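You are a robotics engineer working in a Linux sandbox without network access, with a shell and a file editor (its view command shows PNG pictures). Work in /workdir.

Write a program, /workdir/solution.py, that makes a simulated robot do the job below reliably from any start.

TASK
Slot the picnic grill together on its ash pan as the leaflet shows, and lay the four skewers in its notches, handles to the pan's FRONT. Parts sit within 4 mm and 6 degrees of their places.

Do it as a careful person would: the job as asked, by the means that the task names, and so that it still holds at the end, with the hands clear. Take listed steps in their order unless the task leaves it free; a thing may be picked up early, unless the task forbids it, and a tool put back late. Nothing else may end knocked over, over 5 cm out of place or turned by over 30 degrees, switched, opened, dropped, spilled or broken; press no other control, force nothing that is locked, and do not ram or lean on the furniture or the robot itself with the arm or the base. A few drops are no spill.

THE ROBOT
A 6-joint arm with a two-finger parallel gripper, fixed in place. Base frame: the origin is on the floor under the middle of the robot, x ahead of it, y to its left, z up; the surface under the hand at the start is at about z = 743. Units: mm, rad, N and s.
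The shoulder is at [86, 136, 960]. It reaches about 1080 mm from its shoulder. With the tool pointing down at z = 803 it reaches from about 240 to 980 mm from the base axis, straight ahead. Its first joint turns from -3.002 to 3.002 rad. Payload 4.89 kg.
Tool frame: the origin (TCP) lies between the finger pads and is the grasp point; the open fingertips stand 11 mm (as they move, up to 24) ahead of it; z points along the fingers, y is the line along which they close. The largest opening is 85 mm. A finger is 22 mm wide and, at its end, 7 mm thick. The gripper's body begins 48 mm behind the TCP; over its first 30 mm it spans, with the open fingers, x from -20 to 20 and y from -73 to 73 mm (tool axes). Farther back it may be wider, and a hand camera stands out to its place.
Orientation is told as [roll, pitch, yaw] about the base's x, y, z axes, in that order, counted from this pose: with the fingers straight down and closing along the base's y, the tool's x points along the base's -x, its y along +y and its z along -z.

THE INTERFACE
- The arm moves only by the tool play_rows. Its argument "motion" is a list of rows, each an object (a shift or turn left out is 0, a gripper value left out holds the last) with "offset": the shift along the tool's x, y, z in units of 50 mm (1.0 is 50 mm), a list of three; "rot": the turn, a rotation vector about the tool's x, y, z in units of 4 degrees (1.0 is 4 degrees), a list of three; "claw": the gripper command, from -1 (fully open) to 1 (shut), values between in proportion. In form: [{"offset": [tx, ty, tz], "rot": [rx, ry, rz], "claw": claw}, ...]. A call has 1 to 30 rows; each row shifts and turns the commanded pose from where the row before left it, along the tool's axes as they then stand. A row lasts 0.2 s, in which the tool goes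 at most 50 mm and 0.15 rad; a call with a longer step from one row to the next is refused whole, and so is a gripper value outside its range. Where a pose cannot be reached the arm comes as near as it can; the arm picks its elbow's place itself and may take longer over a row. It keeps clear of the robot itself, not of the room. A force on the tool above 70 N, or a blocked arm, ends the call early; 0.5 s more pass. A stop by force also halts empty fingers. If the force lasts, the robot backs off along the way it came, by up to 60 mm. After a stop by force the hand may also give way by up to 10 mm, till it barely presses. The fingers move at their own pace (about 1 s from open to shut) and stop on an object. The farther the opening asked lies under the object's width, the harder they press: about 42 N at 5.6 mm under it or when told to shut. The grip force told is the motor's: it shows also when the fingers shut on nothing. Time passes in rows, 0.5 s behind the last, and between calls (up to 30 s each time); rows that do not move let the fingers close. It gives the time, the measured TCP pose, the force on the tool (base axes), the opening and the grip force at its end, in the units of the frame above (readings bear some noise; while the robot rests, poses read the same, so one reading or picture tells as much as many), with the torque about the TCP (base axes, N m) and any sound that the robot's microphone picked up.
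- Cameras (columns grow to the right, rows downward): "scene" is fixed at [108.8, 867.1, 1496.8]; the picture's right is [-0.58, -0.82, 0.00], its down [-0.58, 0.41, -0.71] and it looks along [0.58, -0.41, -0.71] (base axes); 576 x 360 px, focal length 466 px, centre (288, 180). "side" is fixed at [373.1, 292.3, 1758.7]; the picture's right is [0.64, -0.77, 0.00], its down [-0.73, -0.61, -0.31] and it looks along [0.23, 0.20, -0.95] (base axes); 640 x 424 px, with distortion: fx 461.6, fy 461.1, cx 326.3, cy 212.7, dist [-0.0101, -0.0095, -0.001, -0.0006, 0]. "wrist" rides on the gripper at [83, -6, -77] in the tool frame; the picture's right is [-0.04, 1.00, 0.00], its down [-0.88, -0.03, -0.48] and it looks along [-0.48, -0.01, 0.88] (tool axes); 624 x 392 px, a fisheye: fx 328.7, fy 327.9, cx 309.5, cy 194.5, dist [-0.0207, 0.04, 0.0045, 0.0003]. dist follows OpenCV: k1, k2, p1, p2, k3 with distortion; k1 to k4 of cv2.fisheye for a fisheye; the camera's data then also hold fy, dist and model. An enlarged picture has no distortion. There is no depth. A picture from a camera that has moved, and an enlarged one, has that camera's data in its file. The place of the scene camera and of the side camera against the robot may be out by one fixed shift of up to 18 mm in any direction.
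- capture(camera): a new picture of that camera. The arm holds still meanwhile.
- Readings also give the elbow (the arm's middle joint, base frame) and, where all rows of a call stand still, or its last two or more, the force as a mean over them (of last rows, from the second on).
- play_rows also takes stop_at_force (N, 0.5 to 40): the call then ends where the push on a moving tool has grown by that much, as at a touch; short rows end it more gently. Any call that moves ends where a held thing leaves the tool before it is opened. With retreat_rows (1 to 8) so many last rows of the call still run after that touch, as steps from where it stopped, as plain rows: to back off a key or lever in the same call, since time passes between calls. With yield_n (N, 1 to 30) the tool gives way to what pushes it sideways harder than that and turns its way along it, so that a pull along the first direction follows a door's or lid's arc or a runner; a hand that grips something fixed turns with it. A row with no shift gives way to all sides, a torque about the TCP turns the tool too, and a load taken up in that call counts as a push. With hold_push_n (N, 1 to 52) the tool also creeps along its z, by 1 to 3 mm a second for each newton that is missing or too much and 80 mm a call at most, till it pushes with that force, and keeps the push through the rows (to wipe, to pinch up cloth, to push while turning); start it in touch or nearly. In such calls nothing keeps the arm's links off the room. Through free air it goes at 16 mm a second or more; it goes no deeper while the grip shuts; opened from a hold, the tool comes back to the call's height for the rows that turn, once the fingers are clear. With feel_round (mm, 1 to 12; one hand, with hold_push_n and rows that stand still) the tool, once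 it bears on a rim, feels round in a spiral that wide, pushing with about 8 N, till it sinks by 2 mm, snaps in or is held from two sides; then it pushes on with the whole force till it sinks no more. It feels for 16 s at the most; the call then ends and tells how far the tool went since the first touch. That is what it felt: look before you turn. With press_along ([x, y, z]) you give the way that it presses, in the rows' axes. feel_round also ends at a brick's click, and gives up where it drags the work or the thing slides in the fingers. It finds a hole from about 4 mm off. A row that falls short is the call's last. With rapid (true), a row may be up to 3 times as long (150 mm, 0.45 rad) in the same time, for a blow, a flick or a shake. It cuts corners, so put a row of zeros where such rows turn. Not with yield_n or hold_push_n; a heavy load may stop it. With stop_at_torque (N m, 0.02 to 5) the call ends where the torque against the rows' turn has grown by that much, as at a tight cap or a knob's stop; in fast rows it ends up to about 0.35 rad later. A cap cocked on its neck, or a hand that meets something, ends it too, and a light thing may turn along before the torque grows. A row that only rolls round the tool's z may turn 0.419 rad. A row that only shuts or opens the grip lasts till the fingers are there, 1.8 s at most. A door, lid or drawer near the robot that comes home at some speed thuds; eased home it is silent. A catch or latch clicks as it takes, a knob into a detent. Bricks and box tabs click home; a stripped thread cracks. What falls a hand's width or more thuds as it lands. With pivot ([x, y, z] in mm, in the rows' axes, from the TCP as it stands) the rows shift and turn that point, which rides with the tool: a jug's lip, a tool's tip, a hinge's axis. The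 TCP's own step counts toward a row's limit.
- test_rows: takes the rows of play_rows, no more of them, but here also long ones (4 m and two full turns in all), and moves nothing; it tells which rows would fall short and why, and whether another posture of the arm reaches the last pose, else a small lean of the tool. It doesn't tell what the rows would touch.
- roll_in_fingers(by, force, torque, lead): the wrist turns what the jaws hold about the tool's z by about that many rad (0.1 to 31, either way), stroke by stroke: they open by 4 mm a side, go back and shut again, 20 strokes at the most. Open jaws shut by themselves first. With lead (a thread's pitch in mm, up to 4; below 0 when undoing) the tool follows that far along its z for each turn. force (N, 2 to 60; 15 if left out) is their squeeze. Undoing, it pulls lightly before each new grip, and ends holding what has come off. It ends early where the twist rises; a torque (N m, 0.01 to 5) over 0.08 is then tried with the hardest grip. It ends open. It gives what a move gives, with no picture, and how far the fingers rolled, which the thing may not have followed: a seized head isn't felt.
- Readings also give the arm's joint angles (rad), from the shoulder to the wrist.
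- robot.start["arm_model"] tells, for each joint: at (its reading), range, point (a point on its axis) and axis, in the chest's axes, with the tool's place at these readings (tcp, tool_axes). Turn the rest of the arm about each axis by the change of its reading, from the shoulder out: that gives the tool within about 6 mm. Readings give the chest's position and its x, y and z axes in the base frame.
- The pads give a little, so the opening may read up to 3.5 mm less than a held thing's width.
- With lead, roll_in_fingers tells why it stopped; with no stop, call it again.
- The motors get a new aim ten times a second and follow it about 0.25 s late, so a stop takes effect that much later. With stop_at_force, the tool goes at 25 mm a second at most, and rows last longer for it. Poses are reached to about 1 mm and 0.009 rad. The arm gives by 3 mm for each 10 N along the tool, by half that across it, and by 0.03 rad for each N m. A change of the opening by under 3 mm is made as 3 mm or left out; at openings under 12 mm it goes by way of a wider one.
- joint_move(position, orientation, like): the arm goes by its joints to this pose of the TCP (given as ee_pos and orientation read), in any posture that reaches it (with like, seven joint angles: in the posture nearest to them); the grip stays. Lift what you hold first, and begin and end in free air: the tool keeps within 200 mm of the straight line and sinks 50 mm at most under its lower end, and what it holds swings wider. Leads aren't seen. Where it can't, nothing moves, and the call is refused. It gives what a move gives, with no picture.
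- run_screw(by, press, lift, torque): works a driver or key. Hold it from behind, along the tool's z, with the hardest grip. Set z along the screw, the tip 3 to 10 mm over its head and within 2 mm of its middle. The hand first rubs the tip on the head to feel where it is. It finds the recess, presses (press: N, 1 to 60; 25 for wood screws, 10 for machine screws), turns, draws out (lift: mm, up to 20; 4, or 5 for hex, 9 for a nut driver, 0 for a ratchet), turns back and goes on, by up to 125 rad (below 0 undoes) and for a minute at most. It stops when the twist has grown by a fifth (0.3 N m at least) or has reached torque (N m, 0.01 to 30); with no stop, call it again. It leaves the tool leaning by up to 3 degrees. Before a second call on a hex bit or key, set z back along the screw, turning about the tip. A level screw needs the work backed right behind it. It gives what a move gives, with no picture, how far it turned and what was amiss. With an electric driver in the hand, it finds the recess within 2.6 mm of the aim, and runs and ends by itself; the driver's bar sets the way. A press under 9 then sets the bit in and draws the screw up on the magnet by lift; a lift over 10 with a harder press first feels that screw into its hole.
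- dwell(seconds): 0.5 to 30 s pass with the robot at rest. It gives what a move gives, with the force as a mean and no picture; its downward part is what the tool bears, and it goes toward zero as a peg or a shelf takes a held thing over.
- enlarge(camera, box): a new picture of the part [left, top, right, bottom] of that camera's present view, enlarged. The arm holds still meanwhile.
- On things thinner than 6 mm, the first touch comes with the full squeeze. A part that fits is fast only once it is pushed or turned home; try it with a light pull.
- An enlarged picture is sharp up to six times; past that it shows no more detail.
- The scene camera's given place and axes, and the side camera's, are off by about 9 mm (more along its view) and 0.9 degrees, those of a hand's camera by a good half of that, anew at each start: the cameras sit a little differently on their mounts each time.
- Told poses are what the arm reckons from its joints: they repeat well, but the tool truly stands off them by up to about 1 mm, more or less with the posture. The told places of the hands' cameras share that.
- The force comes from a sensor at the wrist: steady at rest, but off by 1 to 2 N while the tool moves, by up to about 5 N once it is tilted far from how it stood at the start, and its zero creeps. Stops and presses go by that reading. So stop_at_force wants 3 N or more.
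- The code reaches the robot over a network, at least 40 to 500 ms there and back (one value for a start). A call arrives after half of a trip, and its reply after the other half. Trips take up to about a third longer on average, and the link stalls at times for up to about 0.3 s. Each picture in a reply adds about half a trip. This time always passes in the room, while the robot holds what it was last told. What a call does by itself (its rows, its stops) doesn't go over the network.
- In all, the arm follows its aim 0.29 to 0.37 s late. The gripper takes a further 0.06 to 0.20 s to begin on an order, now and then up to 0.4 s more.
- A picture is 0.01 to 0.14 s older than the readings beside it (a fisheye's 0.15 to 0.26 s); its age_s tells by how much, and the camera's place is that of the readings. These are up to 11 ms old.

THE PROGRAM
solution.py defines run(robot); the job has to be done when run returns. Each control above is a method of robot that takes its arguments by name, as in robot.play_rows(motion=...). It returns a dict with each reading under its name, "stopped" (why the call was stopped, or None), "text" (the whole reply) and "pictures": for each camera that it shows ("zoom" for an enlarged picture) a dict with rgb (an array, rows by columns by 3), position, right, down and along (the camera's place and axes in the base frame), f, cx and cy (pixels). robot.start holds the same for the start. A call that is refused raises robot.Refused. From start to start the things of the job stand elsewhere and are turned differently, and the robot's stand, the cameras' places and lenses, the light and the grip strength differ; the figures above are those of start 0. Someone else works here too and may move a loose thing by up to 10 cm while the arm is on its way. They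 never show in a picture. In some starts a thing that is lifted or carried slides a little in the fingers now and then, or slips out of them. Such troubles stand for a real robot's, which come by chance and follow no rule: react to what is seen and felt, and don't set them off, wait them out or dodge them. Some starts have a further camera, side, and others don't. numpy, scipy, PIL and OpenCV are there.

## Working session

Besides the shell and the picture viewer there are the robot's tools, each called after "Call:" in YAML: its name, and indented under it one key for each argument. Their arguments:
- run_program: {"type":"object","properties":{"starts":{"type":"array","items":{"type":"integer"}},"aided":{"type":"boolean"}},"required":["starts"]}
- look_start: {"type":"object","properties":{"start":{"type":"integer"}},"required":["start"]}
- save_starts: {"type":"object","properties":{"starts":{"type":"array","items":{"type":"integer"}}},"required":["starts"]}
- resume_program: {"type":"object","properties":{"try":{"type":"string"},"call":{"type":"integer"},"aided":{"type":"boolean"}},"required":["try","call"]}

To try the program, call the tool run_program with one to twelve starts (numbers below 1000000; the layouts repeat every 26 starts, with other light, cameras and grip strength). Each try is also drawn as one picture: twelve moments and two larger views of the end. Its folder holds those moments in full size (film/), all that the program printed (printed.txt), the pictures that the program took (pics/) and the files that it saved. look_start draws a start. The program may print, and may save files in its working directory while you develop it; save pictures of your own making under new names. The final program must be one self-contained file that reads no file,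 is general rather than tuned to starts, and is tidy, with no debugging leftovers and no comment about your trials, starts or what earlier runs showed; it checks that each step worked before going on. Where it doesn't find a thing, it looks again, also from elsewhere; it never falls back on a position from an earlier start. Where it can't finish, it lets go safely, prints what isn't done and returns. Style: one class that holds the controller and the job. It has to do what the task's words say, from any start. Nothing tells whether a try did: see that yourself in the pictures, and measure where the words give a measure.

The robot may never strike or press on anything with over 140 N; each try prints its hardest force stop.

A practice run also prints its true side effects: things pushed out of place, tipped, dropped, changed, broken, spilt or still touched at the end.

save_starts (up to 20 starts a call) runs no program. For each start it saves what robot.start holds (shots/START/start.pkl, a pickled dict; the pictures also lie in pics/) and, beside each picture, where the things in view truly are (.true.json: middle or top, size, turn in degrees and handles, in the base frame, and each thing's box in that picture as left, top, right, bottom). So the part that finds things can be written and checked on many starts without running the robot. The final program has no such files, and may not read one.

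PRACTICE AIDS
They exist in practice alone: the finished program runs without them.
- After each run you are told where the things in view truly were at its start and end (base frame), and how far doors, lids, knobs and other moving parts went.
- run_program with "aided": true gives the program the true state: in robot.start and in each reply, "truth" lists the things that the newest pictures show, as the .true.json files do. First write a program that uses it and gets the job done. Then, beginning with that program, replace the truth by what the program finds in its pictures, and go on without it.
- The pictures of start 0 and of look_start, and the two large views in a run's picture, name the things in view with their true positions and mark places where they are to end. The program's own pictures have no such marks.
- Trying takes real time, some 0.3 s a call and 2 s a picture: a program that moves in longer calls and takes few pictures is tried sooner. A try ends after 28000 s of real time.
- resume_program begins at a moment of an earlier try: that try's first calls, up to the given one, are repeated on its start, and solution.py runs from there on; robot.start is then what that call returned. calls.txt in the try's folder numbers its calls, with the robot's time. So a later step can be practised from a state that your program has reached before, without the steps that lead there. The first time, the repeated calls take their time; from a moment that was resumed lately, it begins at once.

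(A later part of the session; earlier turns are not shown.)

```bash
cd /workdir && cat src/f_job.py
```

```text
    # ------------------------------------------------------------------ choosing a grip

    def skewer_grips(self, thing):
        """Grips on the handle or the blade, with the fingertips more or less far under it."""
        spots = ((-85, 14, 27, 0), (-85, 14, 19, 0.3), (-105, 14, 23, 3), (-20, 8, 15, 2.5), (-45, 8, 15, 3), (15, 8, 15, 3))
        for spot, tilt, roll, under in product(spots, STEPS[1::2] * 0.15, STEPS * 0.16, (15, 11, 5.5, 3)):
            x, width, opening = self.scale * np.array(spot[:3])
            R = turn(X * roll) @ turn(Y * tilt) @ DOWN
            up = abs(thing.pose[2, :3] @ R)
            depth = min(11, (under - up[:2] @ (11, 7 + width / 2)) / up[2])
            bite = min(11, depth * np.cos(tilt) + 11 * abs(np.sin(tilt)))
            cost = tilt ** 2 + (3 if width > 10 else 50) * roll ** 2 + (11 - bite) ** 2 * width ** 2 / 6000 + 6 * (1 - up[2])
            if bite > 1.5:
                yield Way(spot[3] + cost, frame(R, x * X - (24 - depth) * R[:, 2]), width, opening, thing.pose, thing.pose)

    def tab_grips(self, thing, foot, width):
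        """Grips on the grate's tab or an end plate's ledge, which stands along the z of the foot's frame."""
        for tilt in STEPS * 0.15:
            R = turn(Y * tilt) @ DOWN
            yield Way(3 * tilt ** 2, foot @ frame(R, (3 + abs(R[2]) @ (11, 0, 24)) * Z), width, 24, thing.pose, thing.pose)

    def face_grips(self, thing, foot, top, spots, width):
        """Grips on a plate's faces, at these spots of the edge that lies top mm up from the foot's frame.

        On their way from the entry to the grip, the fingers set a standing plate straight and raise a fallen one.
        """
        base = thing.pose @ foot
        now = lean(base)
        standing = abs(now) < 0.17
        for to in STEPS[3:8] * 0.045 if standing else {np.clip(now, -most, most) for most in (0.3, 0.6, 0.8, 1.0)}:
            tip = to - now
            extra = 5 * tip ** 2 + standing * (30 * to ** 2 + 500 * max(0, abs(to) - abs(now)) ** 2)
            for x, bite, tilt in product(spots, (52, 44, 37, 31, 23, 17, 11), STEPS * 0.18) if abs(tip) < 0.85 else ():
                cost = extra + min(4, (x / 22) ** 2) + tilt ** 2 + 90 / bite - 90 / 52
                yield Way(cost, foot @ frame(turn(Y * tilt) @ DOWN, (x, 0, top + 24 - bite)), width,
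                          width + max(20, 12 + bite * abs(np.tan(tip))),
                          base @ about((top - bite / 2) * Z, tip * X) @ inv(foot), base @ frame(turn(tip * X)) @ inv(foot))

    def edge_grips(self, thing):
        """Grips across a lying plate, from its top edge to the edge opposite."""
        section = self.scale * corners([[0], *thing.kind.boxes[0, 1:]])
        for roll, tilt, x, bite in product(STEPS * 0.08, STEPS[1::2] * 0.12, STEPS[3:8] * 6, (2.5, 8)):
            R = turn(-X * (lean(thing.pose) + roll)) @ turn(Y * tilt) @ DOWN
            _, across, along = (section @ R).T
            width = np.ptp(across)
            tcp = R @ (0, across.mean(), along.max() + bite - 11 * abs(np.tan(tilt)) - fingertips(width))
            if abs(R[1, 1]) < 0.5 and width < 84:
                cost = 3 * roll ** 2 + 15 * tilt ** 2 + (x / 12) ** 2 + 3 * R[1, 1] ** 2 + 1 / bite + 6 / (85 - width)
                yield Way(cost, frame(R, tcp + (x - 11 * np.sign(tilt)) * X), width, min(width + 10, 85), thing.pose, thing.pose)

    def presses(self, thing):
        """Ways to set the shut fingertips on a lying plate."""
        for x, yaw, slant in product(STEPS[1::2] * 18, np.arange(12) * np.pi / 6, (0, -0.3, 0.3, -0.6, 0.6)):
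            spot = self.points(thing, thing.kind.middle * 1.25 * Z + x * X)
            R = turn(Z * yaw) @ turn(Y * slant) @ DOWN
            tool = frame(R, spot + 3 * Z - R @ (11 * np.sign(-R[2, 0]), 0, 24))
            yield Way((x / 50) ** 2 + 4 * slant ** 2, inv(thing.pose) @ tool, 0, 0, thing.pose, thing.pose)

    def upside_down(self, kind):
        return about(self.scale * kind.middle, np.pi * Y)

    def grips(self, thing):
        """The ways to hold a thing."""
        s = self.scale
        if thing.kind is SKEWER:
            ways = [*self.skewer_grips(thing)]
        elif thing.kind is GRATE:
            ways = [*self.tab_grips(thing, frame(p=2 * s * Z), 4 * s)]
        else:
            top, legs = s * thing.kind.corners[:, 2].max(), (-62 * s, 62 * s) if thing.kind is END else (0, -25, 25)
            ways = [*self.face_grips(thing, frame(), top, STEPS * 10, 2 * s), *self.edge_grips(thing),
                    *self.face_grips(thing, self.upside_down(thing.kind), top, legs, 2 * s)]
        if thing.kind is END:
            ways += self.face_grips(thing, shifted(self.upside_down(END), -6.5 * s * Y), 83 * s, [0], 15 * s)
            ways += self.tab_grips(thing, frame(turn(X * np.pi / 2), (0, -s, 54 * s)), 2 * s)
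        return [way._replace(grip=way.grip @ spin) for way in ways for spin in (frame(), HALF_TURN)]

    def room(self, tool, opening, cloud):
        """How far the open hand stays from these points at a tool pose and on its way there from above."""
        poses = [tool, tool @ frame(p=-25 * Z)] + [shifted(tool @ BACK, rise * Z) for rise in (0, 35, 70, 105)]
        points = np.vstack([at(inv(pose), cloud) for pose in poses])
        points = points[(abs(points[:, 0] - 35) < 95) & (abs(points[:, 1]) < 90) & (points[:, 2] < 35)]
        return (gaps(points, gripper_boxes(opening)) + np.clip(points[:, 2] / 12, -5, 0)).min(initial=99)

    def way_out(self, thing, way):
        """The direction in which a thing is lifted from its place."""
        if thing.kind is SKEWER:
            return -(way.pose @ way.grip)[:3, 2]
        return way.pose[:3, 2] if way.pose[2, 2] > 0.9 else unit(Z - (way.pose @ way.grip)[:3, 2])

    def failures(self, pose):
        return sum(np.linalg.norm((pose - tried)[:3, 3]) < 14 for tried in self.tried)

    def plan(self, thing, goals, ways=None):
        """The best way to hold a thing and bring it to one of the goals (cost, pose), or None."""
        others = [other for other in self.things if other is not thing]
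        cloud = np.vstack([self.points(other, other.kind.cloud) for other in others])
        near, *beside = (cloud[(self.gap(cloud, Thing(kind=thing.kind, pose=pose)) < 200) & (cloud[:, 2] > pose[2, 3] - 130)]
                         for pose in [thing.pose] + [goal for _, goal in goals])
        own, edges = self.points(thing, thing.kind.cloud), self.points(thing, thing.kind.edges[:, :3])
        floor = self.table + (BOARD * self.scale + 2 if own[:, 2].min() > self.table + 6 else 1)
        raised = near[near[:, 2] > min(own[:, 2].min(), floor) + 3]
        best = SimpleNamespace(cost=30.0, goal=None)
        for way in sorted(ways or self.grips(thing), key=lambda way: way.cost):
            if way.cost + min([cost for cost, _ in goals], default=99) >= best.cost - 0.1:
                break
            entry, tool, out, by_edges = way.entry @ way.grip, way.pose @ way.grip, self.way_out(thing, way), way.width > 30
            lowest = min(at(tool, outline(way.width))[:, 2].min(), at(entry, outline(way.opening))[:, 2].min())
            if not handy(tool) or lowest < floor - 8 * by_edges:
                continue
            cost = way.cost + 6 / max(self.spare(entry, tool, shifted(tool, 30 * out)) - 1.5, 1e-3)
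            cost += 2 * self.failures(tool)
            ends = [(more + 12 / max(self.spare(end, shifted(end, RISE[thing.kind] * Z)), 1e-3) + 0.05 * abs(self.posture(end)[1]),
                     goal, around) for (more, goal), around in zip(goals, beside)
                    if cost + more < best.cost and handy(end := goal @ way.grip)]
            least = min([end[0] for end in ends], default=99)
            if cost + least >= best.cost or not by_edges and self.room(entry, way.opening, own) < 1:
                continue
            around = raised if by_edges else near
            sweep = [(-11, 11), (way.width / 2 - 1, way.opening / 2), (-40, fingertips(way.width))]
            cost += cramp(self.room(entry, way.opening, around)) + 10 * (gaps(at(inv(entry), around), paired([sweep])) < 0).any()
            cost += 3 * (thing.kind is SKEWER and self.covered(edges + 3 * out, 1e6 * out, others).any())
            for more, goal, around in ends:
                if cost + more < best.cost:
                    more += cramp(self.room(goal @ way.grip, release(way), around))
                    if cost + more < best.cost:
                        best = SimpleNamespace(**way._replace(cost=cost + more)._asdict(), goal=goal, thing=thing)
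        return None if best.goal is None else best

    def effort(self, thing, goals):
        plan = self.plan(thing, goals)
        return plan.cost if plan else 99

    # ------------------------------------------------------------------ handling

    def take(self, plan):
        """Closes the fingers on a thing. Tells whether they hold it."""
        entry = plan.entry @ plan.grip
        self.fingers(plan.opening)
        if not self.travel(entry @ BACK):
            return False
        self.aim = self.tool
        self.feel(entry)
        off = (inv(entry) @ self.tool)[:3, 3]
        if np.linalg.norm(off) < 9:
            self.line(self.tool)
            self.unladen += self.strain()
            if plan.thing.pose[2, 2] > 0.985 and angle(plan.pose, plan.thing.pose) > 0.02:
                self.feel(plan.pose @ plan.grip @ frame(p=off * (X + Z)))
            self.fingers(0)
            rise = (plan.pose @ plan.grip - entry)[2, 3]
            if rise > 3:
                self.feel(shifted(self.aim, (rise + 4) * Z), 15)
                self.line(self.aim)
            if 0.5 * plan.width < self.width < plan.width + 2.5:
                self.held, self.grip = plan.thing, plan.grip @ frame(p=off * (X + Z))
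                return True
        self.let_go(plan.opening)
        return False

    def let_go(self, opening):
        self.held = None
        self.fingers(opening)
        self.line(self.aim @ BACK, step=10)

    def lift(self, plan):
        """Lifts the held thing clear of its place, freeing it where it is caught. Tells whether it came."""
        first, out, heavy = self.aim, self.way_out(plan.thing, plan), 6.4 * self.scale ** 2
        for _ in range(14 if plan.thing.kind is GRATE else 6):
            if plan.thing.kind in (END, SIDE) and plan.pose[2, 2] > 0.9:
                self.give_way(at(plan.pose, 12 * Z))
            top = shifted(self.aim, out * (35 - out @ (self.aim - first)[:3, 3]))
            came = self.line(top, step=1.5, stop_at_force=float(np.clip(heavy + 0.5 + self.strain()[0, 2], 3, 30)))
            if not self.held or came and -self.strain()[0, 2] < heavy:
                return bool(self.held)
            if plan.thing.kind is GRATE and not self.over_pan(plan.pose[:3, 3]):
                away = self.away(plan.thing)
                self.ease_out(shifted(first, away * min(14, away @ (self.tool - first)[:3, 3])), away)
                plan.pose = plan.thing.pose
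        self.feel(shifted(self.aim, out * (out @ (first - self.aim)[:3, 3])), 15)
        return False

    def give_way(self, foot):
        """Lets the held plate turn and shift till it no longer binds in the slot at its foot."""
        for _ in range(4):
            force, moment = self.strain()
            across = self.tool[:3, 1]
            moment += np.cross(self.tool[:3, 3] - foot, force) / 1000
            moment -= across * (across @ moment)
            if np.linalg.norm(moment) < 0.15 and abs(across @ force) < 2:
                break
            self.line(shifted(about(foot, 0.025 * moment) @ self.aim, 0.05 * across * (across @ force)))

    def shift_grip(self, pose):
        self.fingers(14)
        self.line(pose)
        self.fingers(0)

    def ease_out(self, rest, away):
        """Draws a grate that is caught under the skewer rails slowly away, bearing on its tab so that the board stays."""
        self.line(rest, step=2)
        self.shift_grip(shifted(rest, 11 * Z))
        for seconds in [0.5] * 4 + [15] * 16:
            lack = np.clip(0.25 * (self.strain(seconds)[0] - 28 * Z + 12 * away * (seconds > 1)), -4, 4)
            if away @ (self.tool - rest)[:3, 3] > 15 or not self.line(shifted(self.aim, away * (away @ lack) + Z * lack), step=1):
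                break
        self.line(self.tool, step=2)
        self.shift_grip(shifted(rest, (self.tool - rest)[:3, 3] * FLAT))

    def bring(self, plan):
        """Carries the held thing to just above its goal, minding where the grill is and how the thing sits in the fingers."""
        rise = RISE[plan.thing.kind] * Z
        if not self.travel(shifted(plan.goal, rise + 20 * Z) @ self.grip):
            return False
        if self.over_pan(plan.goal[:3, 3]):
            if plan.thing.kind is not GRATE and not self.grill_stands([self.shoot(self.points(self.pan))]):
                before = self.pan.pose
                self.inspect(None)
                plan.goal = self.pan.pose @ inv(before) @ plan.goal
            if self.held:
                self.check_grip()
        above, self.aim = shifted(plan.goal, rise) @ self.grip, self.tool
        near = angle(above, self.tool) < 0.2 and np.linalg.norm((above - self.tool)[:2, 3]) < 25
        if not (self.held and (self.feel(above) if near else self.travel(above))):
            return False
        self.aim = self.tool
        return self.line(above)

    def put(self, plan):
        """Lowers the held thing onto its goal, with a circling if it catches. Tells whether it got down."""
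        depth = RISE[plan.thing.kind] + (0 if plan.thing.kind is SKEWER else 5)
        for circling in (0, 1.5, 2.5, 1.5, 2.5):
            if self.held and self.bring(plan):
                above = self.aim
                self.play([shifted(above, turn(Z * down) @ X * min(circling, max(0, depth - down - 7) / 4) - down * Z)
                           for down in [*range(0, depth, 1 if circling else 5), depth, depth]], stop_at_force=8)
                if self.held and (self.tool - plan.goal @ self.grip)[2, 3] < (7 if self.over_pan(plan.goal[:3, 3]) else 25):
                    return True
                self.feel(above, 15)
        return False

    def move(self, plan):
        """Brings a thing to its goal; one that won't go in is put back."""
        taken = self.take(plan)
        if not (taken and self.lift(plan)):
            self.tried.append(plan.pose @ plan.grip)
        elif not self.put(plan) and self.held:
            self.travel(shifted(plan.pose, 35 * self.way_out(plan.thing, plan)) @ self.grip)
            self.feel(plan.pose @ self.grip)
        if taken:
            if not self.held:
                self.forget(plan.thing)
            self.let_go(release(plan))

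    def drag(self, plan):
        """Slides a lying plate to its goal under the fingertips."""
        self.fingers(0)
        self.tried.append(plan.goal)
        if self.travel(plan.pose @ plan.grip @ BACK):
            self.feel(plan.pose @ plan.grip @ frame(p=10 * Z), 6)
            if np.linalg.norm((self.tool - plan.pose @ plan.grip)[:3, 3]) < 11:
                self.line(shifted(self.aim, (plan.goal - plan.pose)[:3, 3]), step=5, hold_push_n=8)
            self.aim = self.tool
            self.let_go(0)
            self.forget(plan.thing)
            self.last_seen[plan.thing.kind] += (plan.goal - plan.pose)[:3, 3] * 0.7

    def make_room(self):
        """Lays aside the skewers that the finished grill would leave hard to take."""
        for skewer in sorted(self.known(SKEWER), key=lambda skewer: np.linalg.norm((skewer.pose - self.pan.pose)[:3, 3]))[:2]:
            for _ in range(4):
                present, goals = self.things, [(0, seat) for seat in self.seats(SKEWER)]
                now = self.effort(skewer, goals)
                self.things = present + [Thing(kind=kind, pose=seat) for kind in (END, SIDE) for seat in self.seats(kind)]
                later, self.things = self.effort(skewer, goals), present
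                if later < now + 1.2 or skewer not in self.things or not self.locate(skewer):
                    break
                plan = self.plan(skewer, self.open_goals(skewer, self.bare, self.known(SKEWER)))
                if plan:
                    self.move(plan)

    def draw_rack(self, far):
        """Draws the rack a little nearer by a plate that stands in it, for a plate that is hard to reach."""
        self.drawn += 15
        for plate in self.known(END):
            if plate is not far and np.linalg.norm((plate.pose - far.pose)[:3, 3]) < 100 and self.locate(plate):
                toward = plate.pose[:3, 1] * FLAT * np.sign(plate.pose[:3, 1] @ (self.shoulder - plate.pose[:3, 3]))
                plan = self.plan(plate, [(0, shifted(plate.pose, 15 * toward))])
                if plan and self.take(plan):
                    self.line(shifted(self.aim, 15 * toward), step=1, stop_at_force=25)
                    self.let_go(plan.opening)
                    self.review_rack()
                break

    # ------------------------------------------------------------------ the job

    def seats(self, kind):
        return [self.pan.pose @ frame(seat[:3, :3], self.scale * seat[:3, 3]) for seat in SEATS[kind]]

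    def sits(self, thing, seat):
        return any(np.linalg.norm((thing.pose - seat)[:3, 3] * (1, 1, 0.6)) < 3.4 and angle(thing.pose @ twin, seat) < 0.09
                   for twin in thing.kind.twins)

    def free_seats(self, kind):
        return [seat for seat in self.seats(kind) if not any(self.sits(thing, seat) for thing in self.known(kind))]

    def loose(self, kind):
        return [thing for thing in self.known(kind) if not any(self.sits(thing, seat) for seat in self.seats(kind))]

    def open_goals(self, thing, places, others, cost=0):
        """The places that none of the others lies across, as goals for a thing; the first are the cheapest."""
        clouds = [self.points(other, other.kind.cloud) for other in others if other is not thing]
        return [(cost + rank / len(places), place @ twin) for rank, place in enumerate(places)
                if all(self.gap(cloud, Thing(kind=thing.kind, pose=place)).min() > 8 for cloud in clouds)
                for twin in thing.kind.twins if twin[2, 2] > 0]

    def props(self, kind, slopes):
        """Places where a plate can lie on the rack, its foot against one pair of blocks and its top raised by the next.

        Each is given as the poses, at these slopes, from which it settles there.
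        """
        run = 43 if kind is END else 15
        for rack, y, side in product(self.known(RACK), (0, 65, -65), (1, -1)):
            ahead = rack.pose[:3, 0 if kind is END else 1] * side
            flat = np.stack([np.cross(Z, ahead), -Z, -ahead], 1)
            if ahead[0] > -0.5:
                yield [frame(flat @ turn(X * slope),
                             self.points(rack, (0, y, max(12, 35 - (2 * run + 5) * np.tan(slope)))) + self.scale * run * ahead)
                       for slope in slopes]

    def slides(self, thing, goals):
        """Where a lying plate can be slid to, each place with the effort of getting it from there to one of the goals."""
        pose, places = thing.pose, []
        inner = self.points(thing, 0.88 * thing.kind.cloud[::7] + 0.12 * thing.kind.middle) + 4 * Z
        front = min(other.pose[0, 3] for other in [self.pan] + self.known(RACK)) - 135
        for heading in np.arange(12) * np.pi / 6:
            way = turn(Z * heading) @ unit(pose[:3, 0] * FLAT)
            for far in range(2, 136, 2):
                thing.pose = shifted(pose, far * way)
                if any(self.gap(inner + far * way, other).min() < 0 for other in self.things if other is not thing):
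                    break
                if far in (24, 70, 134) and inner[:, 0].mean() + far * way[0] > front:
                    places.append((far / 60 + 10 * self.failures(thing.pose) + self.effort(thing, goals), thing.pose))
        thing.pose = pose
        return places

    def goals(self, thing):
        """Where a loose thing may go: to a free seat, or else to a place where it can be gripped anew."""
        kind, pose, plates = thing.kind, thing.pose, self.known(END) + self.known(SIDE)
        seats, stops = self.open_goals(thing, self.free_seats(kind), self.known(kind)), []
        if kind is SKEWER:
            stops = self.open_goals(thing, self.bare, self.known(SKEWER), 8)
        elif kind in (END, SIDE) and pose[2, 2] < 0.95:
            for prop in self.props(kind, (0.25, 0.05, -0.15) if kind is END else (0.55, 0.4)):
                thing.pose, places = prop[0], [place @ face for place in prop for face in (frame(), HALF_TURN)]
                stops += self.open_goals(thing, places, plates, 4 + self.effort(thing, seats))
            thing.pose = pose
            stops += self.open_goals(thing, [place @ self.upside_down(kind) for place, in self.props(kind, [0.58])], plates, 16)
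        elif kind is END:
            stops = [(8, seat @ HALF_TURN) for _, seat in seats]
        return seats + stops

    def fetch(self, kind):
        """Makes one attempt at bringing a loose thing of this kind to a free seat, or nearer to it."""
        if self.missing(kind):
            self.search([kind], self.last_seen[kind], 2 if self.loose(kind) else 12)
        if kind in (END, SIDE) and any(plate.pose[2, 2] < 0.95 for plate in self.loose(kind)):
            self.review_rack()
        if not self.loose(kind):
            return
        far_first = kind is END and sum(plate.pose[2, 2] > 0.95 and plate.tries < 6 for plate in self.loose(END)) == 2
        if far_first or len(self.loose(kind)) == 1:
            thing = max(self.loose(kind), key=lambda plate: np.linalg.norm(plate.pose[:3, 3] - self.shoulder))
        else:
            thing = min(self.loose(kind), key=lambda thing: min(30, self.effort(thing, self.goals(thing))) + thing.tries)
        thing.tries += 1
        if not (self.locate(thing) and thing in self.loose(kind)):
            return
        goals = self.goals(thing)
        plan, slide = self.plan(thing, goals), None
        cost = plan.cost if plan else 99
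        if kind in (END, SIDE) and abs(thing.pose[2, 1]) > 0.8 and cost > 12.5:
            slide = self.plan(thing, self.slides(thing, goals), self.presses(thing))
        if slide and slide.cost < cost - 1:
            self.drag(slide)
        elif far_first and cost > 5 and self.drawn < (30 if thing.tries < 4 else 45):
            self.draw_rack(thing)
        elif plan:
            self.move(plan)

    def job(self):
        steps = list(SEATS)
        try:
            self.survey()
            self.make_room()
            for kind in SEATS:
                for _ in range(COUNT[kind] + 12):
                    if self.free_seats(kind):
                        self.fetch(kind)
                        self.inspect(kind)
                if self.free_seats(kind):
                    raise RuntimeError(f"{len(self.free_seats(kind))} {kind.name}(s) couldn't be seated")
                steps.remove(kind)
            print("The grill is built and the four skewers lie in its notches.")
        except (RuntimeError, self.robot.Refused) as trouble:
            if self.held:
                self.feel(shifted(self.tool, (self.table - self.points(self.held)[:, 2].min()) * Z))
                self.let_go(30)
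            print(f"Not done: {', '.join(kind.name for kind in steps)}; {trouble}.")


def run(robot):
    Grill(robot).job()
```

```bash
cd /workdir && cat src/z_debug.py; cat r.py; cat t21.py; cat v2.py; ls runs | tail -9; ls runs/024_start223 | head -20
```

```text
# ---- practice only
import pickle, time, traceback
LOG = open("log.txt", "w", buffering=1)
STATE = Thing(t=0, n=0, calls=0, truth=[], depth=0, quiet=0, reply={})
def log(*a):
    print(f"{STATE.t:.0f}#{STATE.calls}", *a, file=LOG)
def fm(v, d=1):
    return "[" + " ".join(f"{x:.{d}f}" for x in v) + "]"
def terr(g, th):
    c = g.points(th, th.kind.middle)
    l = [t for t in STATE.truth if {'skewer': 'flat skewer'}.get(th.kind.name, th.kind.name) in t['name']]
    o = f"{th.kind.name[:3]} s{getattr(th, 'support', 0):.2f} t{np.degrees(np.arccos(np.clip(th.pose[2, 2], -1, 1))):.0f}"
    if not l: return o + " @" + fm(c, 0)
    t = min(l, key=lambda t: np.linalg.norm(c - t['centre'])); per = 360 if th.kind in (END, SKEWER) else 180
    dy = (np.degrees(np.arctan2(th.pose[1, 0], th.pose[0, 0])) - t['yaw'] - (90 if th.kind in (PAN, SKEWER, RACK) else 0) + per / 2) % per - per / 2
    return o + f"/{t['tilt']} e{fm(c - t['centre'])} y{dy:.1f}"
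def wrap(name, after=None, quiet=False):
    f = getattr(Grill, name)
    def w(g, *a, **k):
        t0 = time.process_time(); r = f(g, *a, **k); dt = time.process_time() - t0
        try: m = after(g, r, *a)
        except Exception as e: m = "dbgerr " + repr(e)
        if m is not None: log(name, m, f"cpu{dt:.0f}" if dt > 8 else "")
        return r
    setattr(Grill, name, w)
def dump(g, view, points, camera="wrist"):
    STATE.n += 1
    lens = dict(view.lens); lens["rgb"] = cv2.imencode(".png", lens["rgb"])[1]
    st = {k: v for k, v in vars(g).items() if k not in ("robot", "lenses", "things", "pan", "held", "last_seen", "chance", "fallen")}
    pickle.dump(dict(lens=lens, camera=camera, state=st, truth=STATE.truth, call=STATE.calls,
                     lenses={c: {k: v for k, v in l.items() if k != "rgb"} for c, l in g.lenses.items()},
                     things=[(t.kind.name, t.pose, t is g.held) for t in g.things]), open(f"v{STATE.n:03d}.pkl", "wb"))
def seat_err(g, th):
    E = min((inv(s) @ th.pose @ tw for s in g.seats(th.kind) for tw in th.kind.twins), key=lambda E: np.linalg.norm(E[:3, 3]) + angle(E, np.eye(4)))
    return f"seat{fm(E[:3, 3])} a{np.degrees(angle(E, np.eye(4))):.1f}" if np.linalg.norm(E[:3, 3]) < 50 else ""
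wrap("shoot", dump)
wrap("find", lambda g, r, kind, views, *a: f"v{STATE.n} {kind.name} " + "; ".join(terr(g, t) for t in r))
wrap("calibrate", lambda g, r, *a: f"{bool(r)} scale {g.scale:.3f} table {g.table:.1f} " + "; ".join(terr(g, t) for t in g.things)
     + str([(round(t['size'][0] / 270, 3), t['foot_top_z'][0]) for t in STATE.truth if 'ash' in t['name']]))
wrap("enlist", lambda g, r, c: f"v{STATE.n} {c} {c in g.watchers} {fm(g.camera_error[c][:3, 3])} {fm(np.degrees(twist(g.camera_error[c])))}")
wrap("find_front", lambda g, r: f"v{STATE.n} {fm(g.pan.pose[:3, 0], 2)} {fm(g.pan.pose[:3, 3])}")
wrap("confirm", lambda g, r, th, *v: f"v{STATE.n} {r} {terr(g, th)} {seat_err(g, th) if th.kind in SEATS else ''}")
wrap("take", lambda g, r, p: f"{p.thing.kind.name} {r} cost {p.cost:.1f} G{fm(p.grip[:3, 3], 0)} z{fm(p.grip[:3, 2], 2)} lean {lean(p.thing.pose):.2f} to {lean(p.pose):.2f} goal {lean(p.goal):.2f} open {p.opening:.0f} spare {g.spare(p.pose @ p.grip):.0f} "
     f"off{fm((inv(p.pose @ p.grip) @ g.tool)[:3, 3])} w{g.width} g{STATE.reply.get('gripper_force')} F{fm(g.force)}")
wrap("fingers", lambda g, r, o: f"shut {g.width}" if o == 0 and not 1.7 < g.width < 2.4 and not g.held else None)
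wrap("lift", lambda g, r, p: None if r else f"{r} F{fm(g.force)}")
wrap("ease_out", lambda g, r, rest, away: fm((g.tool - rest)[:3, 3]) + fm(g.force))
wrap("grill_stands", lambda g, r, v: None if r else f"v{STATE.n} {r}")
wrap("find_bare", lambda g, r: str(len(g.bare)))
wrap("effort", lambda g, r, th, *a: f"{r:.1f}" if not g.on_pan() or g.missing(END) < 0 else None)
wrap("strain", lambda g, r, *a: fm(r[0]) + fm(r[1], 2) + fm(g.tool[:3, 3]) if g.held and g.held.kind is not SKEWER else None)
Grill.force = property(lambda g: g.wrench[0])
import sys
wrap("plan", lambda g, r, th, *a: None if r or sys._getframe(2).f_code.co_name == "effort" else f"NONE {len(a)} {terr(g, th)}")
wrap("drag", lambda g, r, p: f"cost {p.cost:.1f} by {fm((p.goal - p.pose)[:3, 3], 0)}")
wrap("check_grip", lambda g, r: f"v{STATE.n} " + (f"{terr(g, g.held)} G{fm(g.grip[:3, 3])} z{fm(g.grip[:3, 2], 2)}" if g.held else "lost"))
wrap("put", lambda g, r, p: f"{r} left{fm((g.tool - p.goal @ g.grip)[:3, 3])} F{fm(g.force)} held {bool(g.held)}")
wrap("travel", lambda g, r, goal, *a: None if r else f"STOP {fm((g.tool - goal)[:3, 3], 0)} F{fm(g.force)}")
wrap("feel", lambda g, r, goal, *a: None if r or np.linalg.norm((g.tool - goal)[:3, 3]) < 9 else f"STOP {fm((g.tool - goal)[:3, 3], 0)} F{fm(g.force)} M{STATE.reply.get('moment')}")
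for name in ("draw_rack",):
    wrap(name, lambda g, r, *a: str(r))
KNOWN = ('t', 'ee_pos', 'orientation', 'wrist_force', 'moment', 'width', 'gripper_force', 'joint angles', 'elbow', 'chest position', 'chest axes', 'mean force', "joints allow a turn about the tool's z of", 'stops so far')
def run(robot):
    class W:
        start, Refused = robot.start, robot.Refused
        def __getattr__(s, n):
            def call(**k):
                o = getattr(robot, n)(**k); STATE.calls += 1
                STATE.t = o.get('t', STATE.t)
                if o.get('truth') and n == 'enlarge': STATE.truth = o['truth']
                if n != 'enlarge':
                    STATE.reply = o
                    ex = [l[:110] for l in o['text'].split('\n') if l.split(':')[0] not in KNOWN and "row's line" not in l]
                    if ex: log('!!', ex, o['ee_pos'])
                return o
            return call
    g = Grill(W())
    try: g.job()
    except Exception: log(traceback.format_exc()); print(traceback.format_exc()[-600:])
    if robot.start.get('truth'):
        pickle.dump(STATE.truth, open("end.pkl", "wb"))
    import resource; log("END cpu", round(time.process_time()), "mem", resource.getrusage(0).ru_maxrss // 1000)
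# offline restore of a logged view
import pickle,glob,sys,cv2,numpy as np,time
from mont import mont
exec(open('/workdir/clean.py').read())
KINDS={k.name:k for k in (PAN,END,SIDE,GRATE,SKEWER,RACK)}
def raw(run,n): return pickle.load(open(f'/workdir/runs/{run}/v{n:03d}.pkl','rb'))
def load(run,*ns):
    g=Grill.__new__(Grill); views=[]
    for n in ns:
        d=raw(run,n); vars(g).update(d['state']); g.lenses=d['lenses']; g.chance=np.random.default_rng(0); g.last_seen={}; g.fallen=set(); g.tried=getattr(g,'tried',[]); g.bare=getattr(g,'bare',[])
        g.things=[Thing(kind=KINDS[k],pose=p,tries=0,h=h) for k,p,h in d['things']]
        g.held=next((t for t in g.things if t.h),None); g.pan=next(iter(g.known(PAN)),None)
        l=dict(d['lens']); l['rgb']=cv2.imdecode(l['rgb'],1); v=g.develop(l,d['camera']); v.truth=g.truth=d['truth']; views.append(v)
    return g,views
def bgr(v): return np.ascontiguousarray(v.lens['rgb'][...,::-1])
def fm(v,d=1): return "["+" ".join(f"{x:.{d}f}" for x in v)+"]"
def tru(truth,kind): return [t for t in truth if {'skewer':'flat skewer'}.get(kind.name,kind.name) in t['name']]
def terr(g,th):
    c=g.points(th,th.kind.middle); l=tru(g.truth,th.kind)
    o=f"{th.kind.name[:3]} s{getattr(th,'support',0):.2f} t{np.degrees(np.arccos(np.clip(th.pose[2,2],-1,1))):.0f}"
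    if not l: return o
    t=min(l,key=lambda t:np.linalg.norm(c-t['centre'])); per=360 if th.kind in(END,SKEWER) else 180
    dy=(np.degrees(np.arctan2(th.pose[1,0],th.pose[0,0]))-t['yaw']-(90 if th.kind in(PAN,SKEWER,RACK) else 0)+per/2)%per-per/2
    return o+f"/{t['tilt']} e{fm(c-t['centre'])} y{dy:.1f}"
def draw(g,v,things=None):
    im=bgr(v).copy(); im[v.hidden>0]//=2; im[v.hidden>0,0]+=60
    for th in g.things if things is None else things:
        m=g.match(th,v,1.2)
        if not m: continue
        ok=set(m.found[m.close]); uv=pixels(v.lens,at(inv(g.eye(v)),g.points(th,th.kind.edges[m.seen,:3])))
        for i,p in zip(m.seen,uv): cv2.circle(im,tuple((p*8).astype(int).tolist()),9,(0,255,0) if i in ok else (255,0,255),-1,cv2.LINE_AA,3)
    return im
if __name__=='__main__':
    ims=[]
    for n in sys.argv[2:]:
        g,(v,)=load(sys.argv[1],int(n)); ims.append(draw(g,v))
    mont(ims,'/workdir/pics/a.png',min(3,len(ims)),0.75 if len(ims)>2 else 1)
# offline test of the search for fallen things
from r import *
import re,os
def cases():
    out=[]
    for d in sorted(glob.glob('runs/01[89]_*')+glob.glob('runs/02*')):
        if not os.path.exists(d+'/log.txt'): continue
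        on=False; seen=[]; neg=0
        for l in open(d+'/log.txt'):
            on|='DROP' in l or 'left the' in l
            m=re.search(r' find v(\d+) (end plate|side plate)',l)
            if on and m:
                n=int(m.group(1)); ds=[raw(d[5:],k) for k in (n-2,n-1,n)]; kind=KINDS[m.group(2)]; s=ds[2]['state']['scale']
                if any(x['camera']!='wrist' for x in ds): continue
                known=[at(p,s*kind.middle) for k,p,h in ds[2]['things'] if k==kind.name]
                T={tuple(t['centre']):t for x in ds for t in tru(x['truth'],kind) if all(np.linalg.norm(c-t['centre'])>12 for c in known)}
                def inside(x,c):
                    l=x['lens']; uv=pixels(l,at(inv(camera_frame(l)),[c]))[0]; return 40<uv[0]<2*l['cx']-40 and 40<uv[1]<2*l['cy']-40
                vis=[c for c in T if sum(inside(x,c) for x in ds)>=2]
                if vis and all(np.linalg.norm(np.array(vis[0])-c)>8 for c in seen): seen.append(vis[0]); out.append((d[5:],n,kind.name,list(T),True))
                elif not vis and ' e[' in l and neg<3: neg+=1; out.append((d[5:],n,kind.name,list(T),False))
    return out
def one(c):
    run,n,k,T,pos=c; g,v=load(run,n-2,n-1,n); g.fallen={KINDS[k]}; t=time.process_time(); f=g.find(KINDS[k],v,1,CONVINCING[KINDS[k]])
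    r='none' if not f else 'ok' if any(np.linalg.norm(g.points(f[0],f[0].kind.middle)-c)<7 for c in T) else 'FALSE'
    return run,n,k[:3],pos,r,f and round(f[0].support,2),round(time.process_time()-t)
if __name__=='__main__':
    if not os.path.exists('fallen.pkl'): pickle.dump(cases(),open('fallen.pkl','wb'))
    C=pickle.load(open('fallen.pkl','rb')); cv2.setNumThreads(1)
    import multiprocessing as mp,collections
    R=mp.Pool(2).map(one,C,1)
    print(collections.Counter((r[3],r[4]) for r in R),'cpu',np.mean([r[-1] for r in R]).round(1),'weak',sorted(float(r[5]) for r in R if r[4]=='ok')[:8])
    print(' '.join(f'{r[0][1:3]}_{r[0][9:]}:{r[1]}{r[2][0]}{"+" if r[3] else "-"}{r[5] or ""}' for r in R if r[4]=='FALSE' or r[3] and r[4]!='ok'))
from r import *
ims=[]
for a in sys.argv[2:]:
    b,rest=a.split('_'); s,n=rest.split(':'); run=f'0{b}_start{s}'
    for k in range(int(n)-2,int(n)+1):
        g,(v,)=load(run,k); im=draw(g,v,[t for t in g.things if t.kind in (END,SIDE,SKEWER,GRATE)]); cv2.putText(im,f'{b}_{s}:{k}',(8,40),0,1.4,(0,255,255),3); ims.append(im)
mont(ims,'/workdir/pics/a.png',6,float(sys.argv[1]))
023_start215
024_start216
024_start217
024_start218
024_start219
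024_start220
024_start221
024_start222
024_start223
calls.txt
end.pkl
film
film.png
log.txt
pics
printed.txt
solution.py
v001.pkl
v002.pkl
v003.pkl
v004.pkl
v005.pkl
v006.pkl
v007.pkl
v008.pkl
v009.pkl
v010.pkl
v011.pkl
v012.pkl
```

```bash
cd /workdir && grep -v strain runs/024_start223/log.txt | cut -c1-220 | sed -n 20,140p
```

```text
132#51 effort 2.6 
150#55 confirm v26 True end s0.76 t1/1 e[-0.5 0.0 0.2] y-0.4  
175#64 take end plate True cost 0.5 G[0 0 98] z[0.35 0.00 -0.94] lean 0.02 to 0.00 goal 0.00 open 22 spare 35 off[1.5 -0.5 1.3] w1.9 g37.3 F[0.2 -2.8 -0.8] 
211#79 check_grip v28 end s0.86 t14/14 e[-0.2 0.4 -0.7] y-0.1 G[1.0 0.0 97.8] z[0.35 0.00 -0.94] 
225#83 put True left[-0.3 -0.1 -0.8] F[0.2 -1.8 -2.2] held True 
241#91 confirm v30 True ash s0.58 t0/0 e[0.1 0.2 -0.2] y0.1  
241#91 confirm v30 True end s0.70 t1/1 e[0.4 0.5 -1.0] y0.1 seat[-0.1 0.4 -1.1] a1.2 
251#95 confirm v32 True end s0.75 t1/1 e[-0.2 0.2 -0.1] y-0.4  
275#104 take end plate True cost 0.2 G[0 0 98] z[0.18 0.00 -0.98] lean 0.03 to 0.00 goal -0.00 open 22 spare 70 off[-0.3 0.2 0.5] w1.9 g37.3 F[0.2 -0.9 0.1] 
303#113 check_grip v34 end s0.83 t0/0 e[0.0 -0.5 0.1] y-0.1 G[-0.1 0.0 98.1] z[0.18 0.00 -0.98] 
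311#116 put True left[0.4 0.0 -0.6] F[-0.1 0.8 -1.0] held True 
326#124 confirm v36 True ash s0.56 t0/0 e[0.2 0.2 -0.3] y0.1  
326#124 confirm v36 True end s0.70 t0/0 e[0.5 0.5 -0.5] y0.1 seat[0.3 -0.2 -0.6] a0.3 
326#124 confirm v36 True end s0.73 t1/1 e[0.6 0.6 -0.8] y0.1 seat[-0.1 0.7 -0.8] a1.4 
336#128 confirm v38 True sid s0.75 t0/0 e[-0.0 0.2 0.4] y-0.4  
357#135 take side plate True cost 0.2 G[0 0 46] z[0.00 0.00 -1.00] lean -0.00 to 0.00 goal 0.00 open 22 spare 160 off[-0.0 0.1 -0.3] w1.9 g37.7 F[-0.3 -1.0 0.9] 
382#146 check_grip v40 sid s0.74 t16/16 e[0.4 0.2 0.4] y0.2 G[8.1 0.0 59.4] z[-0.14 0.00 -0.99] 
399#155 grill_stands v41 False 
409#160 grill_stands v43 False 
409#160 confirm v43 True ash s0.52 t0/0 e[-0.7 -0.0 -0.1] y-0.5  
412#162 check_grip v44 sid s0.73 t13/13 e[-0.5 0.4 0.2] y-0.0 G[15.9 0.0 68.8] z[-0.30 0.00 -0.95] 
439#168 put True left[0.1 0.2 5.4] F[0.3 0.1 -1.5] held True 
452#175 confirm v46 True ash s0.52 t0/0 e[-0.6 -0.4 -0.1] y-0.5  
452#175 confirm v46 True sid s0.75 t0/0 e[0.1 -0.1 -0.7] y-0.4 seat[-0.3 0.2 -0.4] a0.2 
461#179 confirm v48 True sid s0.75 t0/0 e[-0.3 0.3 0.1] y-0.4  
485#187 take side plate True cost 0.2 G[0 0 46] z[0.00 0.00 -1.00] lean 0.00 to 0.00 goal -0.00 open 22 spare 108 off[-0.0 -0.1 -1.6] w1.9 g37.7 F[-0.1 -1.1 0.6] 
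507#196 check_grip v50 sid s0.70 t14/14 e[0.3 0.2 -0.0] y0.2 G[0.3 0.0 46.4] z[0.00 0.00 -1.00] 
518#200 put True left[-0.1 0.6 0.9] F[0.4 -0.4 -1.9] held True 
532#208 confirm v52 True ash s0.45 t0/0 e[-0.7 -0.2 -0.1] y-0.5  
532#208 confirm v52 True sid s0.72 t0/0 e[0.1 0.4 -0.7] y-0.4 seat[-0.1 0.1 -0.3] a0.2 
532#208 confirm v52 True sid s0.68 t0/0 e[0.2 0.3 -0.1] y-0.4 seat[0.2 0.3 0.2] a0.2 
542#212 confirm v54 True gra s0.94 t0/0 e[-0.7 -0.2 -0.3] y-0.1  
561#219 fingers shut 4.1 
561#219 take grate True cost 0.2 G[0 0 29] z[0.00 0.00 -1.00] lean 0.00 to 0.00 goal 0.00 open 24 spare 174 off[-0.4 -1.3 -0.2] w4.1 g40.5 F[0.5 0.8 0.1] 
573#223 !! ['stopped in row 16: the held thing left the tool; the commanded pose is now the measured one'] [649.3, -135.8, 894.2]
573#223 travel STOP [-48 -386 -48] F[0.2 -0.7 -0.6] 
573#223 put False left[-48.0 -385.6 57.5] F[0.2 -0.7 -0.6] held False 
586#230 confirm v56 True ash s0.47 t0/0 e[-0.6 -0.2 -0.1] y-0.5  
598#236 find v59 grate gra s0.96 t0/0 e[0.2 0.7 -0.2] y-0.2 
613#240 confirm v61 True gra s0.96 t0/0 e[0.3 0.5 -0.3] y-0.1  
634#247 fingers shut 4.1 
634#247 take grate True cost 0.2 G[0 0 29] z[0.00 0.00 -1.00] lean 0.01 to 0.01 goal -0.00 open 24 spare 172 off[-0.0 0.1 -0.6] w4.1 g40.4 F[0.2 0.6 0.7] 
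662#257 check_grip v63 gra s0.77 t14/14 e[0.0 -0.6 0.4] y0.2 G[-0.5 0.0 28.2] z[0.01 0.00 -1.00] 
674#261 put True left[1.0 0.9 0.7] F[0.3 0.0 -2.7] held True 
689#269 confirm v65 True ash s0.38 t0/0 e[-0.4 -0.2 -0.1] y-0.5  
689#269 confirm v65 True gra s0.83 t0/0 e[0.1 0.2 0.1] y0.2 seat[1.5 -0.3 0.3] a0.3 
699#273 confirm v67 True ske s0.82 t0/0 e[-0.6 0.1 0.7] y-0.1  
718#280 fingers shut 14.4 
718#280 take skewer True cost 0.1 G[-89 0 13] z[0.00 0.00 -1.00] lean 0.00 to 0.00 goal 0.00 open 28 spare 242 off[-0.3 0.4 -0.3] w14.4 g43.0 F[0.6 -0.2 0.0] 
736#286 grill_stands v68 False 
744#291 grill_stands v70 False 
744#291 confirm v70 False ash s0.08 t0/0 e[-14.4 -178.2 -0.1] y-2.5  
754#296 !! ['stopped in row 10: the held thing left the tool; the commanded pose is now the measured one'] [701.2, 278.5, 1009.7]
754#296 travel STOP [-16 -10 1] F[0.4 1.0 -0.4] 
757#298 find v73 ash pan  
773#304 find v76 ash pan  
790#310 find v79 ash pan  
807#316 find v82 ash pan  
824#322 find v85 ash pan  
841#328 find v88 ash pan  
857#334 find v91 ash pan ash s0.47 t0/0 e[-0.8 0.8 0.1] y-0.6 
857#334 put False left[29.0 103.4 127.9] F[-0.5 0.3 -0.5] held False cpu20
874#341 confirm v93 True ash s0.35 t0/0 e[-0.4 0.4 0.1] y-0.5  
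886#347 find v96 skewer  cpu15
916#353 find v99 skewer  cpu15
940#357 confirm v101 True ske s0.78 t0/0 e[-0.3 -0.1 0.5] y0.2  
959#364 fingers shut 14.4 
959#364 take skewer True cost 0.1 G[-89 0 13] z[0.00 0.00 -1.00] lean -0.00 to -0.00 goal -0.00 open 28 spare 240 off[-0.1 -0.3 0.3] w14.4 g42.9 F[0.3 -0.4 0.5] 
979#373 check_grip v104 ske s0.67 t14/14 e[-0.1 -0.0 -0.6] y0.4 G[-89.4 0.0 12.6] z[0.00 0.00 -1.00] 
989#377 put True left[0.2 -0.6 0.6] F[0.1 -0.2 0.5] held True 
1002#384 confirm v106 True ash s0.34 t0/0 e[-0.5 0.7 0.1] y-0.5  
1002#384 confirm v106 True ske s0.73 t0/0 e[-0.0 -0.3 0.5] y-0.2 seat[0.7 -0.3 0.3] a0.4 
1014#390 find v109 skewer  cpu14
1042#396 find v112 skewer  cpu14
1066#400 confirm v114 True ske s0.82 t0/0 e[-0.1 0.4 0.7] y-0.1  
1086#407 fingers shut 14.8 
1086#407 take skewer True cost 2.5 G[-83 6 18] z[-0.30 -0.30 -0.91] lean -0.00 to -0.00 goal -0.00 open 28 spare 328 off[0.7 1.2 -0.1] w14.8 g42.6 F[0.3 1.5 -0.9] 
1106#416 check_grip v117 ske s0.67 t29/30 e[0.4 0.2 0.9] y1.0 G[-84.7 6.1 18.4] z[-0.28 -0.30 -0.91] 
1116#420 put True left[-0.5 0.2 0.3] F[0.1 1.2 -0.9] held True 
1129#427 confirm v119 True ash s0.33 t0/0 e[-0.5 0.4 0.1] y-0.4  
1129#427 confirm v119 True ske s0.76 t0/0 e[0.1 0.5 0.1] y0.4 seat[-0.3 0.1 -0.1] a0.2 
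1129#427 confirm v119 True ske s0.72 t0/0 e[0.0 -0.1 0.1] y-0.3 seat[0.7 0.2 -0.2] a0.3 
1142#433 find v122 skewer  cpu14
1170#439 find v125 skewer  cpu13
1193#443 confirm v127 True ske s0.82 t0/0 e[-0.6 -0.1 0.5] y0.1  
1212#450 fingers shut 14.4 
1212#450 take skewer True cost 0.1 G[-89 0 13] z[0.00 0.00 -1.00] lean -0.00 to -0.00 goal -0.00 open 28 spare 226 off[-0.3 -0.0 -0.3] w14.4 g42.9 F[0.3 0.0 -0.3] 
1232#459 check_grip v130 ske s0.54 t14/15 e[-0.2 0.4 -0.4] y-0.3 G[-89.2 0.0 13.2] z[0.00 0.00 -1.00] 
1241#463 put True left[-0.3 0.3 0.1] F[0.2 0.7 0.6] held True 
1254#470 confirm v132 True ash s0.31 t0/0 e[-0.5 0.3 0.1] y-0.5  
1254#470 confirm v132 True ske s0.76 t0/0 e[-0.1 0.4 0.3] y0.4 seat[-0.4 0.1 0.1] a0.2 
1254#470 confirm v132 True ske s0.72 t0/0 e[0.1 -0.1 -0.1] y-0.2 seat[0.8 0.3 -0.3] a0.4 
1254#470 confirm v132 True ske s0.58 t0/0 e[-0.6 0.5 -0.0] y-0.5 seat[-1.1 0.5 -0.3] a0.4 
1267#476 find v135 skewer  cpu15
1296#482 find v138 skewer  cpu15
1325#488 find v141 skewer  cpu14
1353#494 find v144 skewer  cpu15
1382#500 find v147 skewer ske s0.77 t77/22 e[0.1 0.8 0.7] y-1.4 
1396#504 confirm v149 True ske s0.68 t37/22 e[0.3 0.6 0.9] y-1.4 seat[-25.0 -3.9 -8.4] a37.3 
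1410#510 fingers shut 14.4 
1410#510 take skewer True cost 1.0 G[-98 -2 12] z[0.56 0.13 -0.81] lean -0.53 to -0.53 goal -0.00 open 28 spare 252 off[2.5 -0.3 1.2] w14.4 g42.6 F[0.4 -1.0 -1.1] 
1430#519 check_grip v152 ske s0.37 t1/26 e[0.5 -0.4 -1.6] y0.4 G[-99.7 -1.8 11.4] z[0.58 0.13 -0.81] 
1438#522 put True left[0.1 -0.3 0.2] F[0.5 -2.7 -0.8] held True 
1452#530 confirm v154 True ash s0.29 t0/0 e[-0.5 0.5 0.1] y-0.4  
1452#530 confirm v154 True ske s0.73 t0/0 e[0.2 0.3 0.4] y0.4 seat[-0.1 -0.2 0.2] a0.2 
1452#530 confirm v154 True ske s0.73 t0/0 e[0.1 -0.3 0.3] y-0.3 seat[0.8 -0.1 0.1] a0.3 
1452#530 confirm v154 True ske s0.76 t0/0 e[0.2 0.3 0.3] y-0.5 seat[-0.2 0.1 0.1] a0.2 
1452#530 confirm v154 True ske s0.78 t0/0 e[-0.6 0.2 0.4] y-0.5 seat[-0.1 0.5 0.2] a0.1 
1452#530 END cpu 237 mem 328
```

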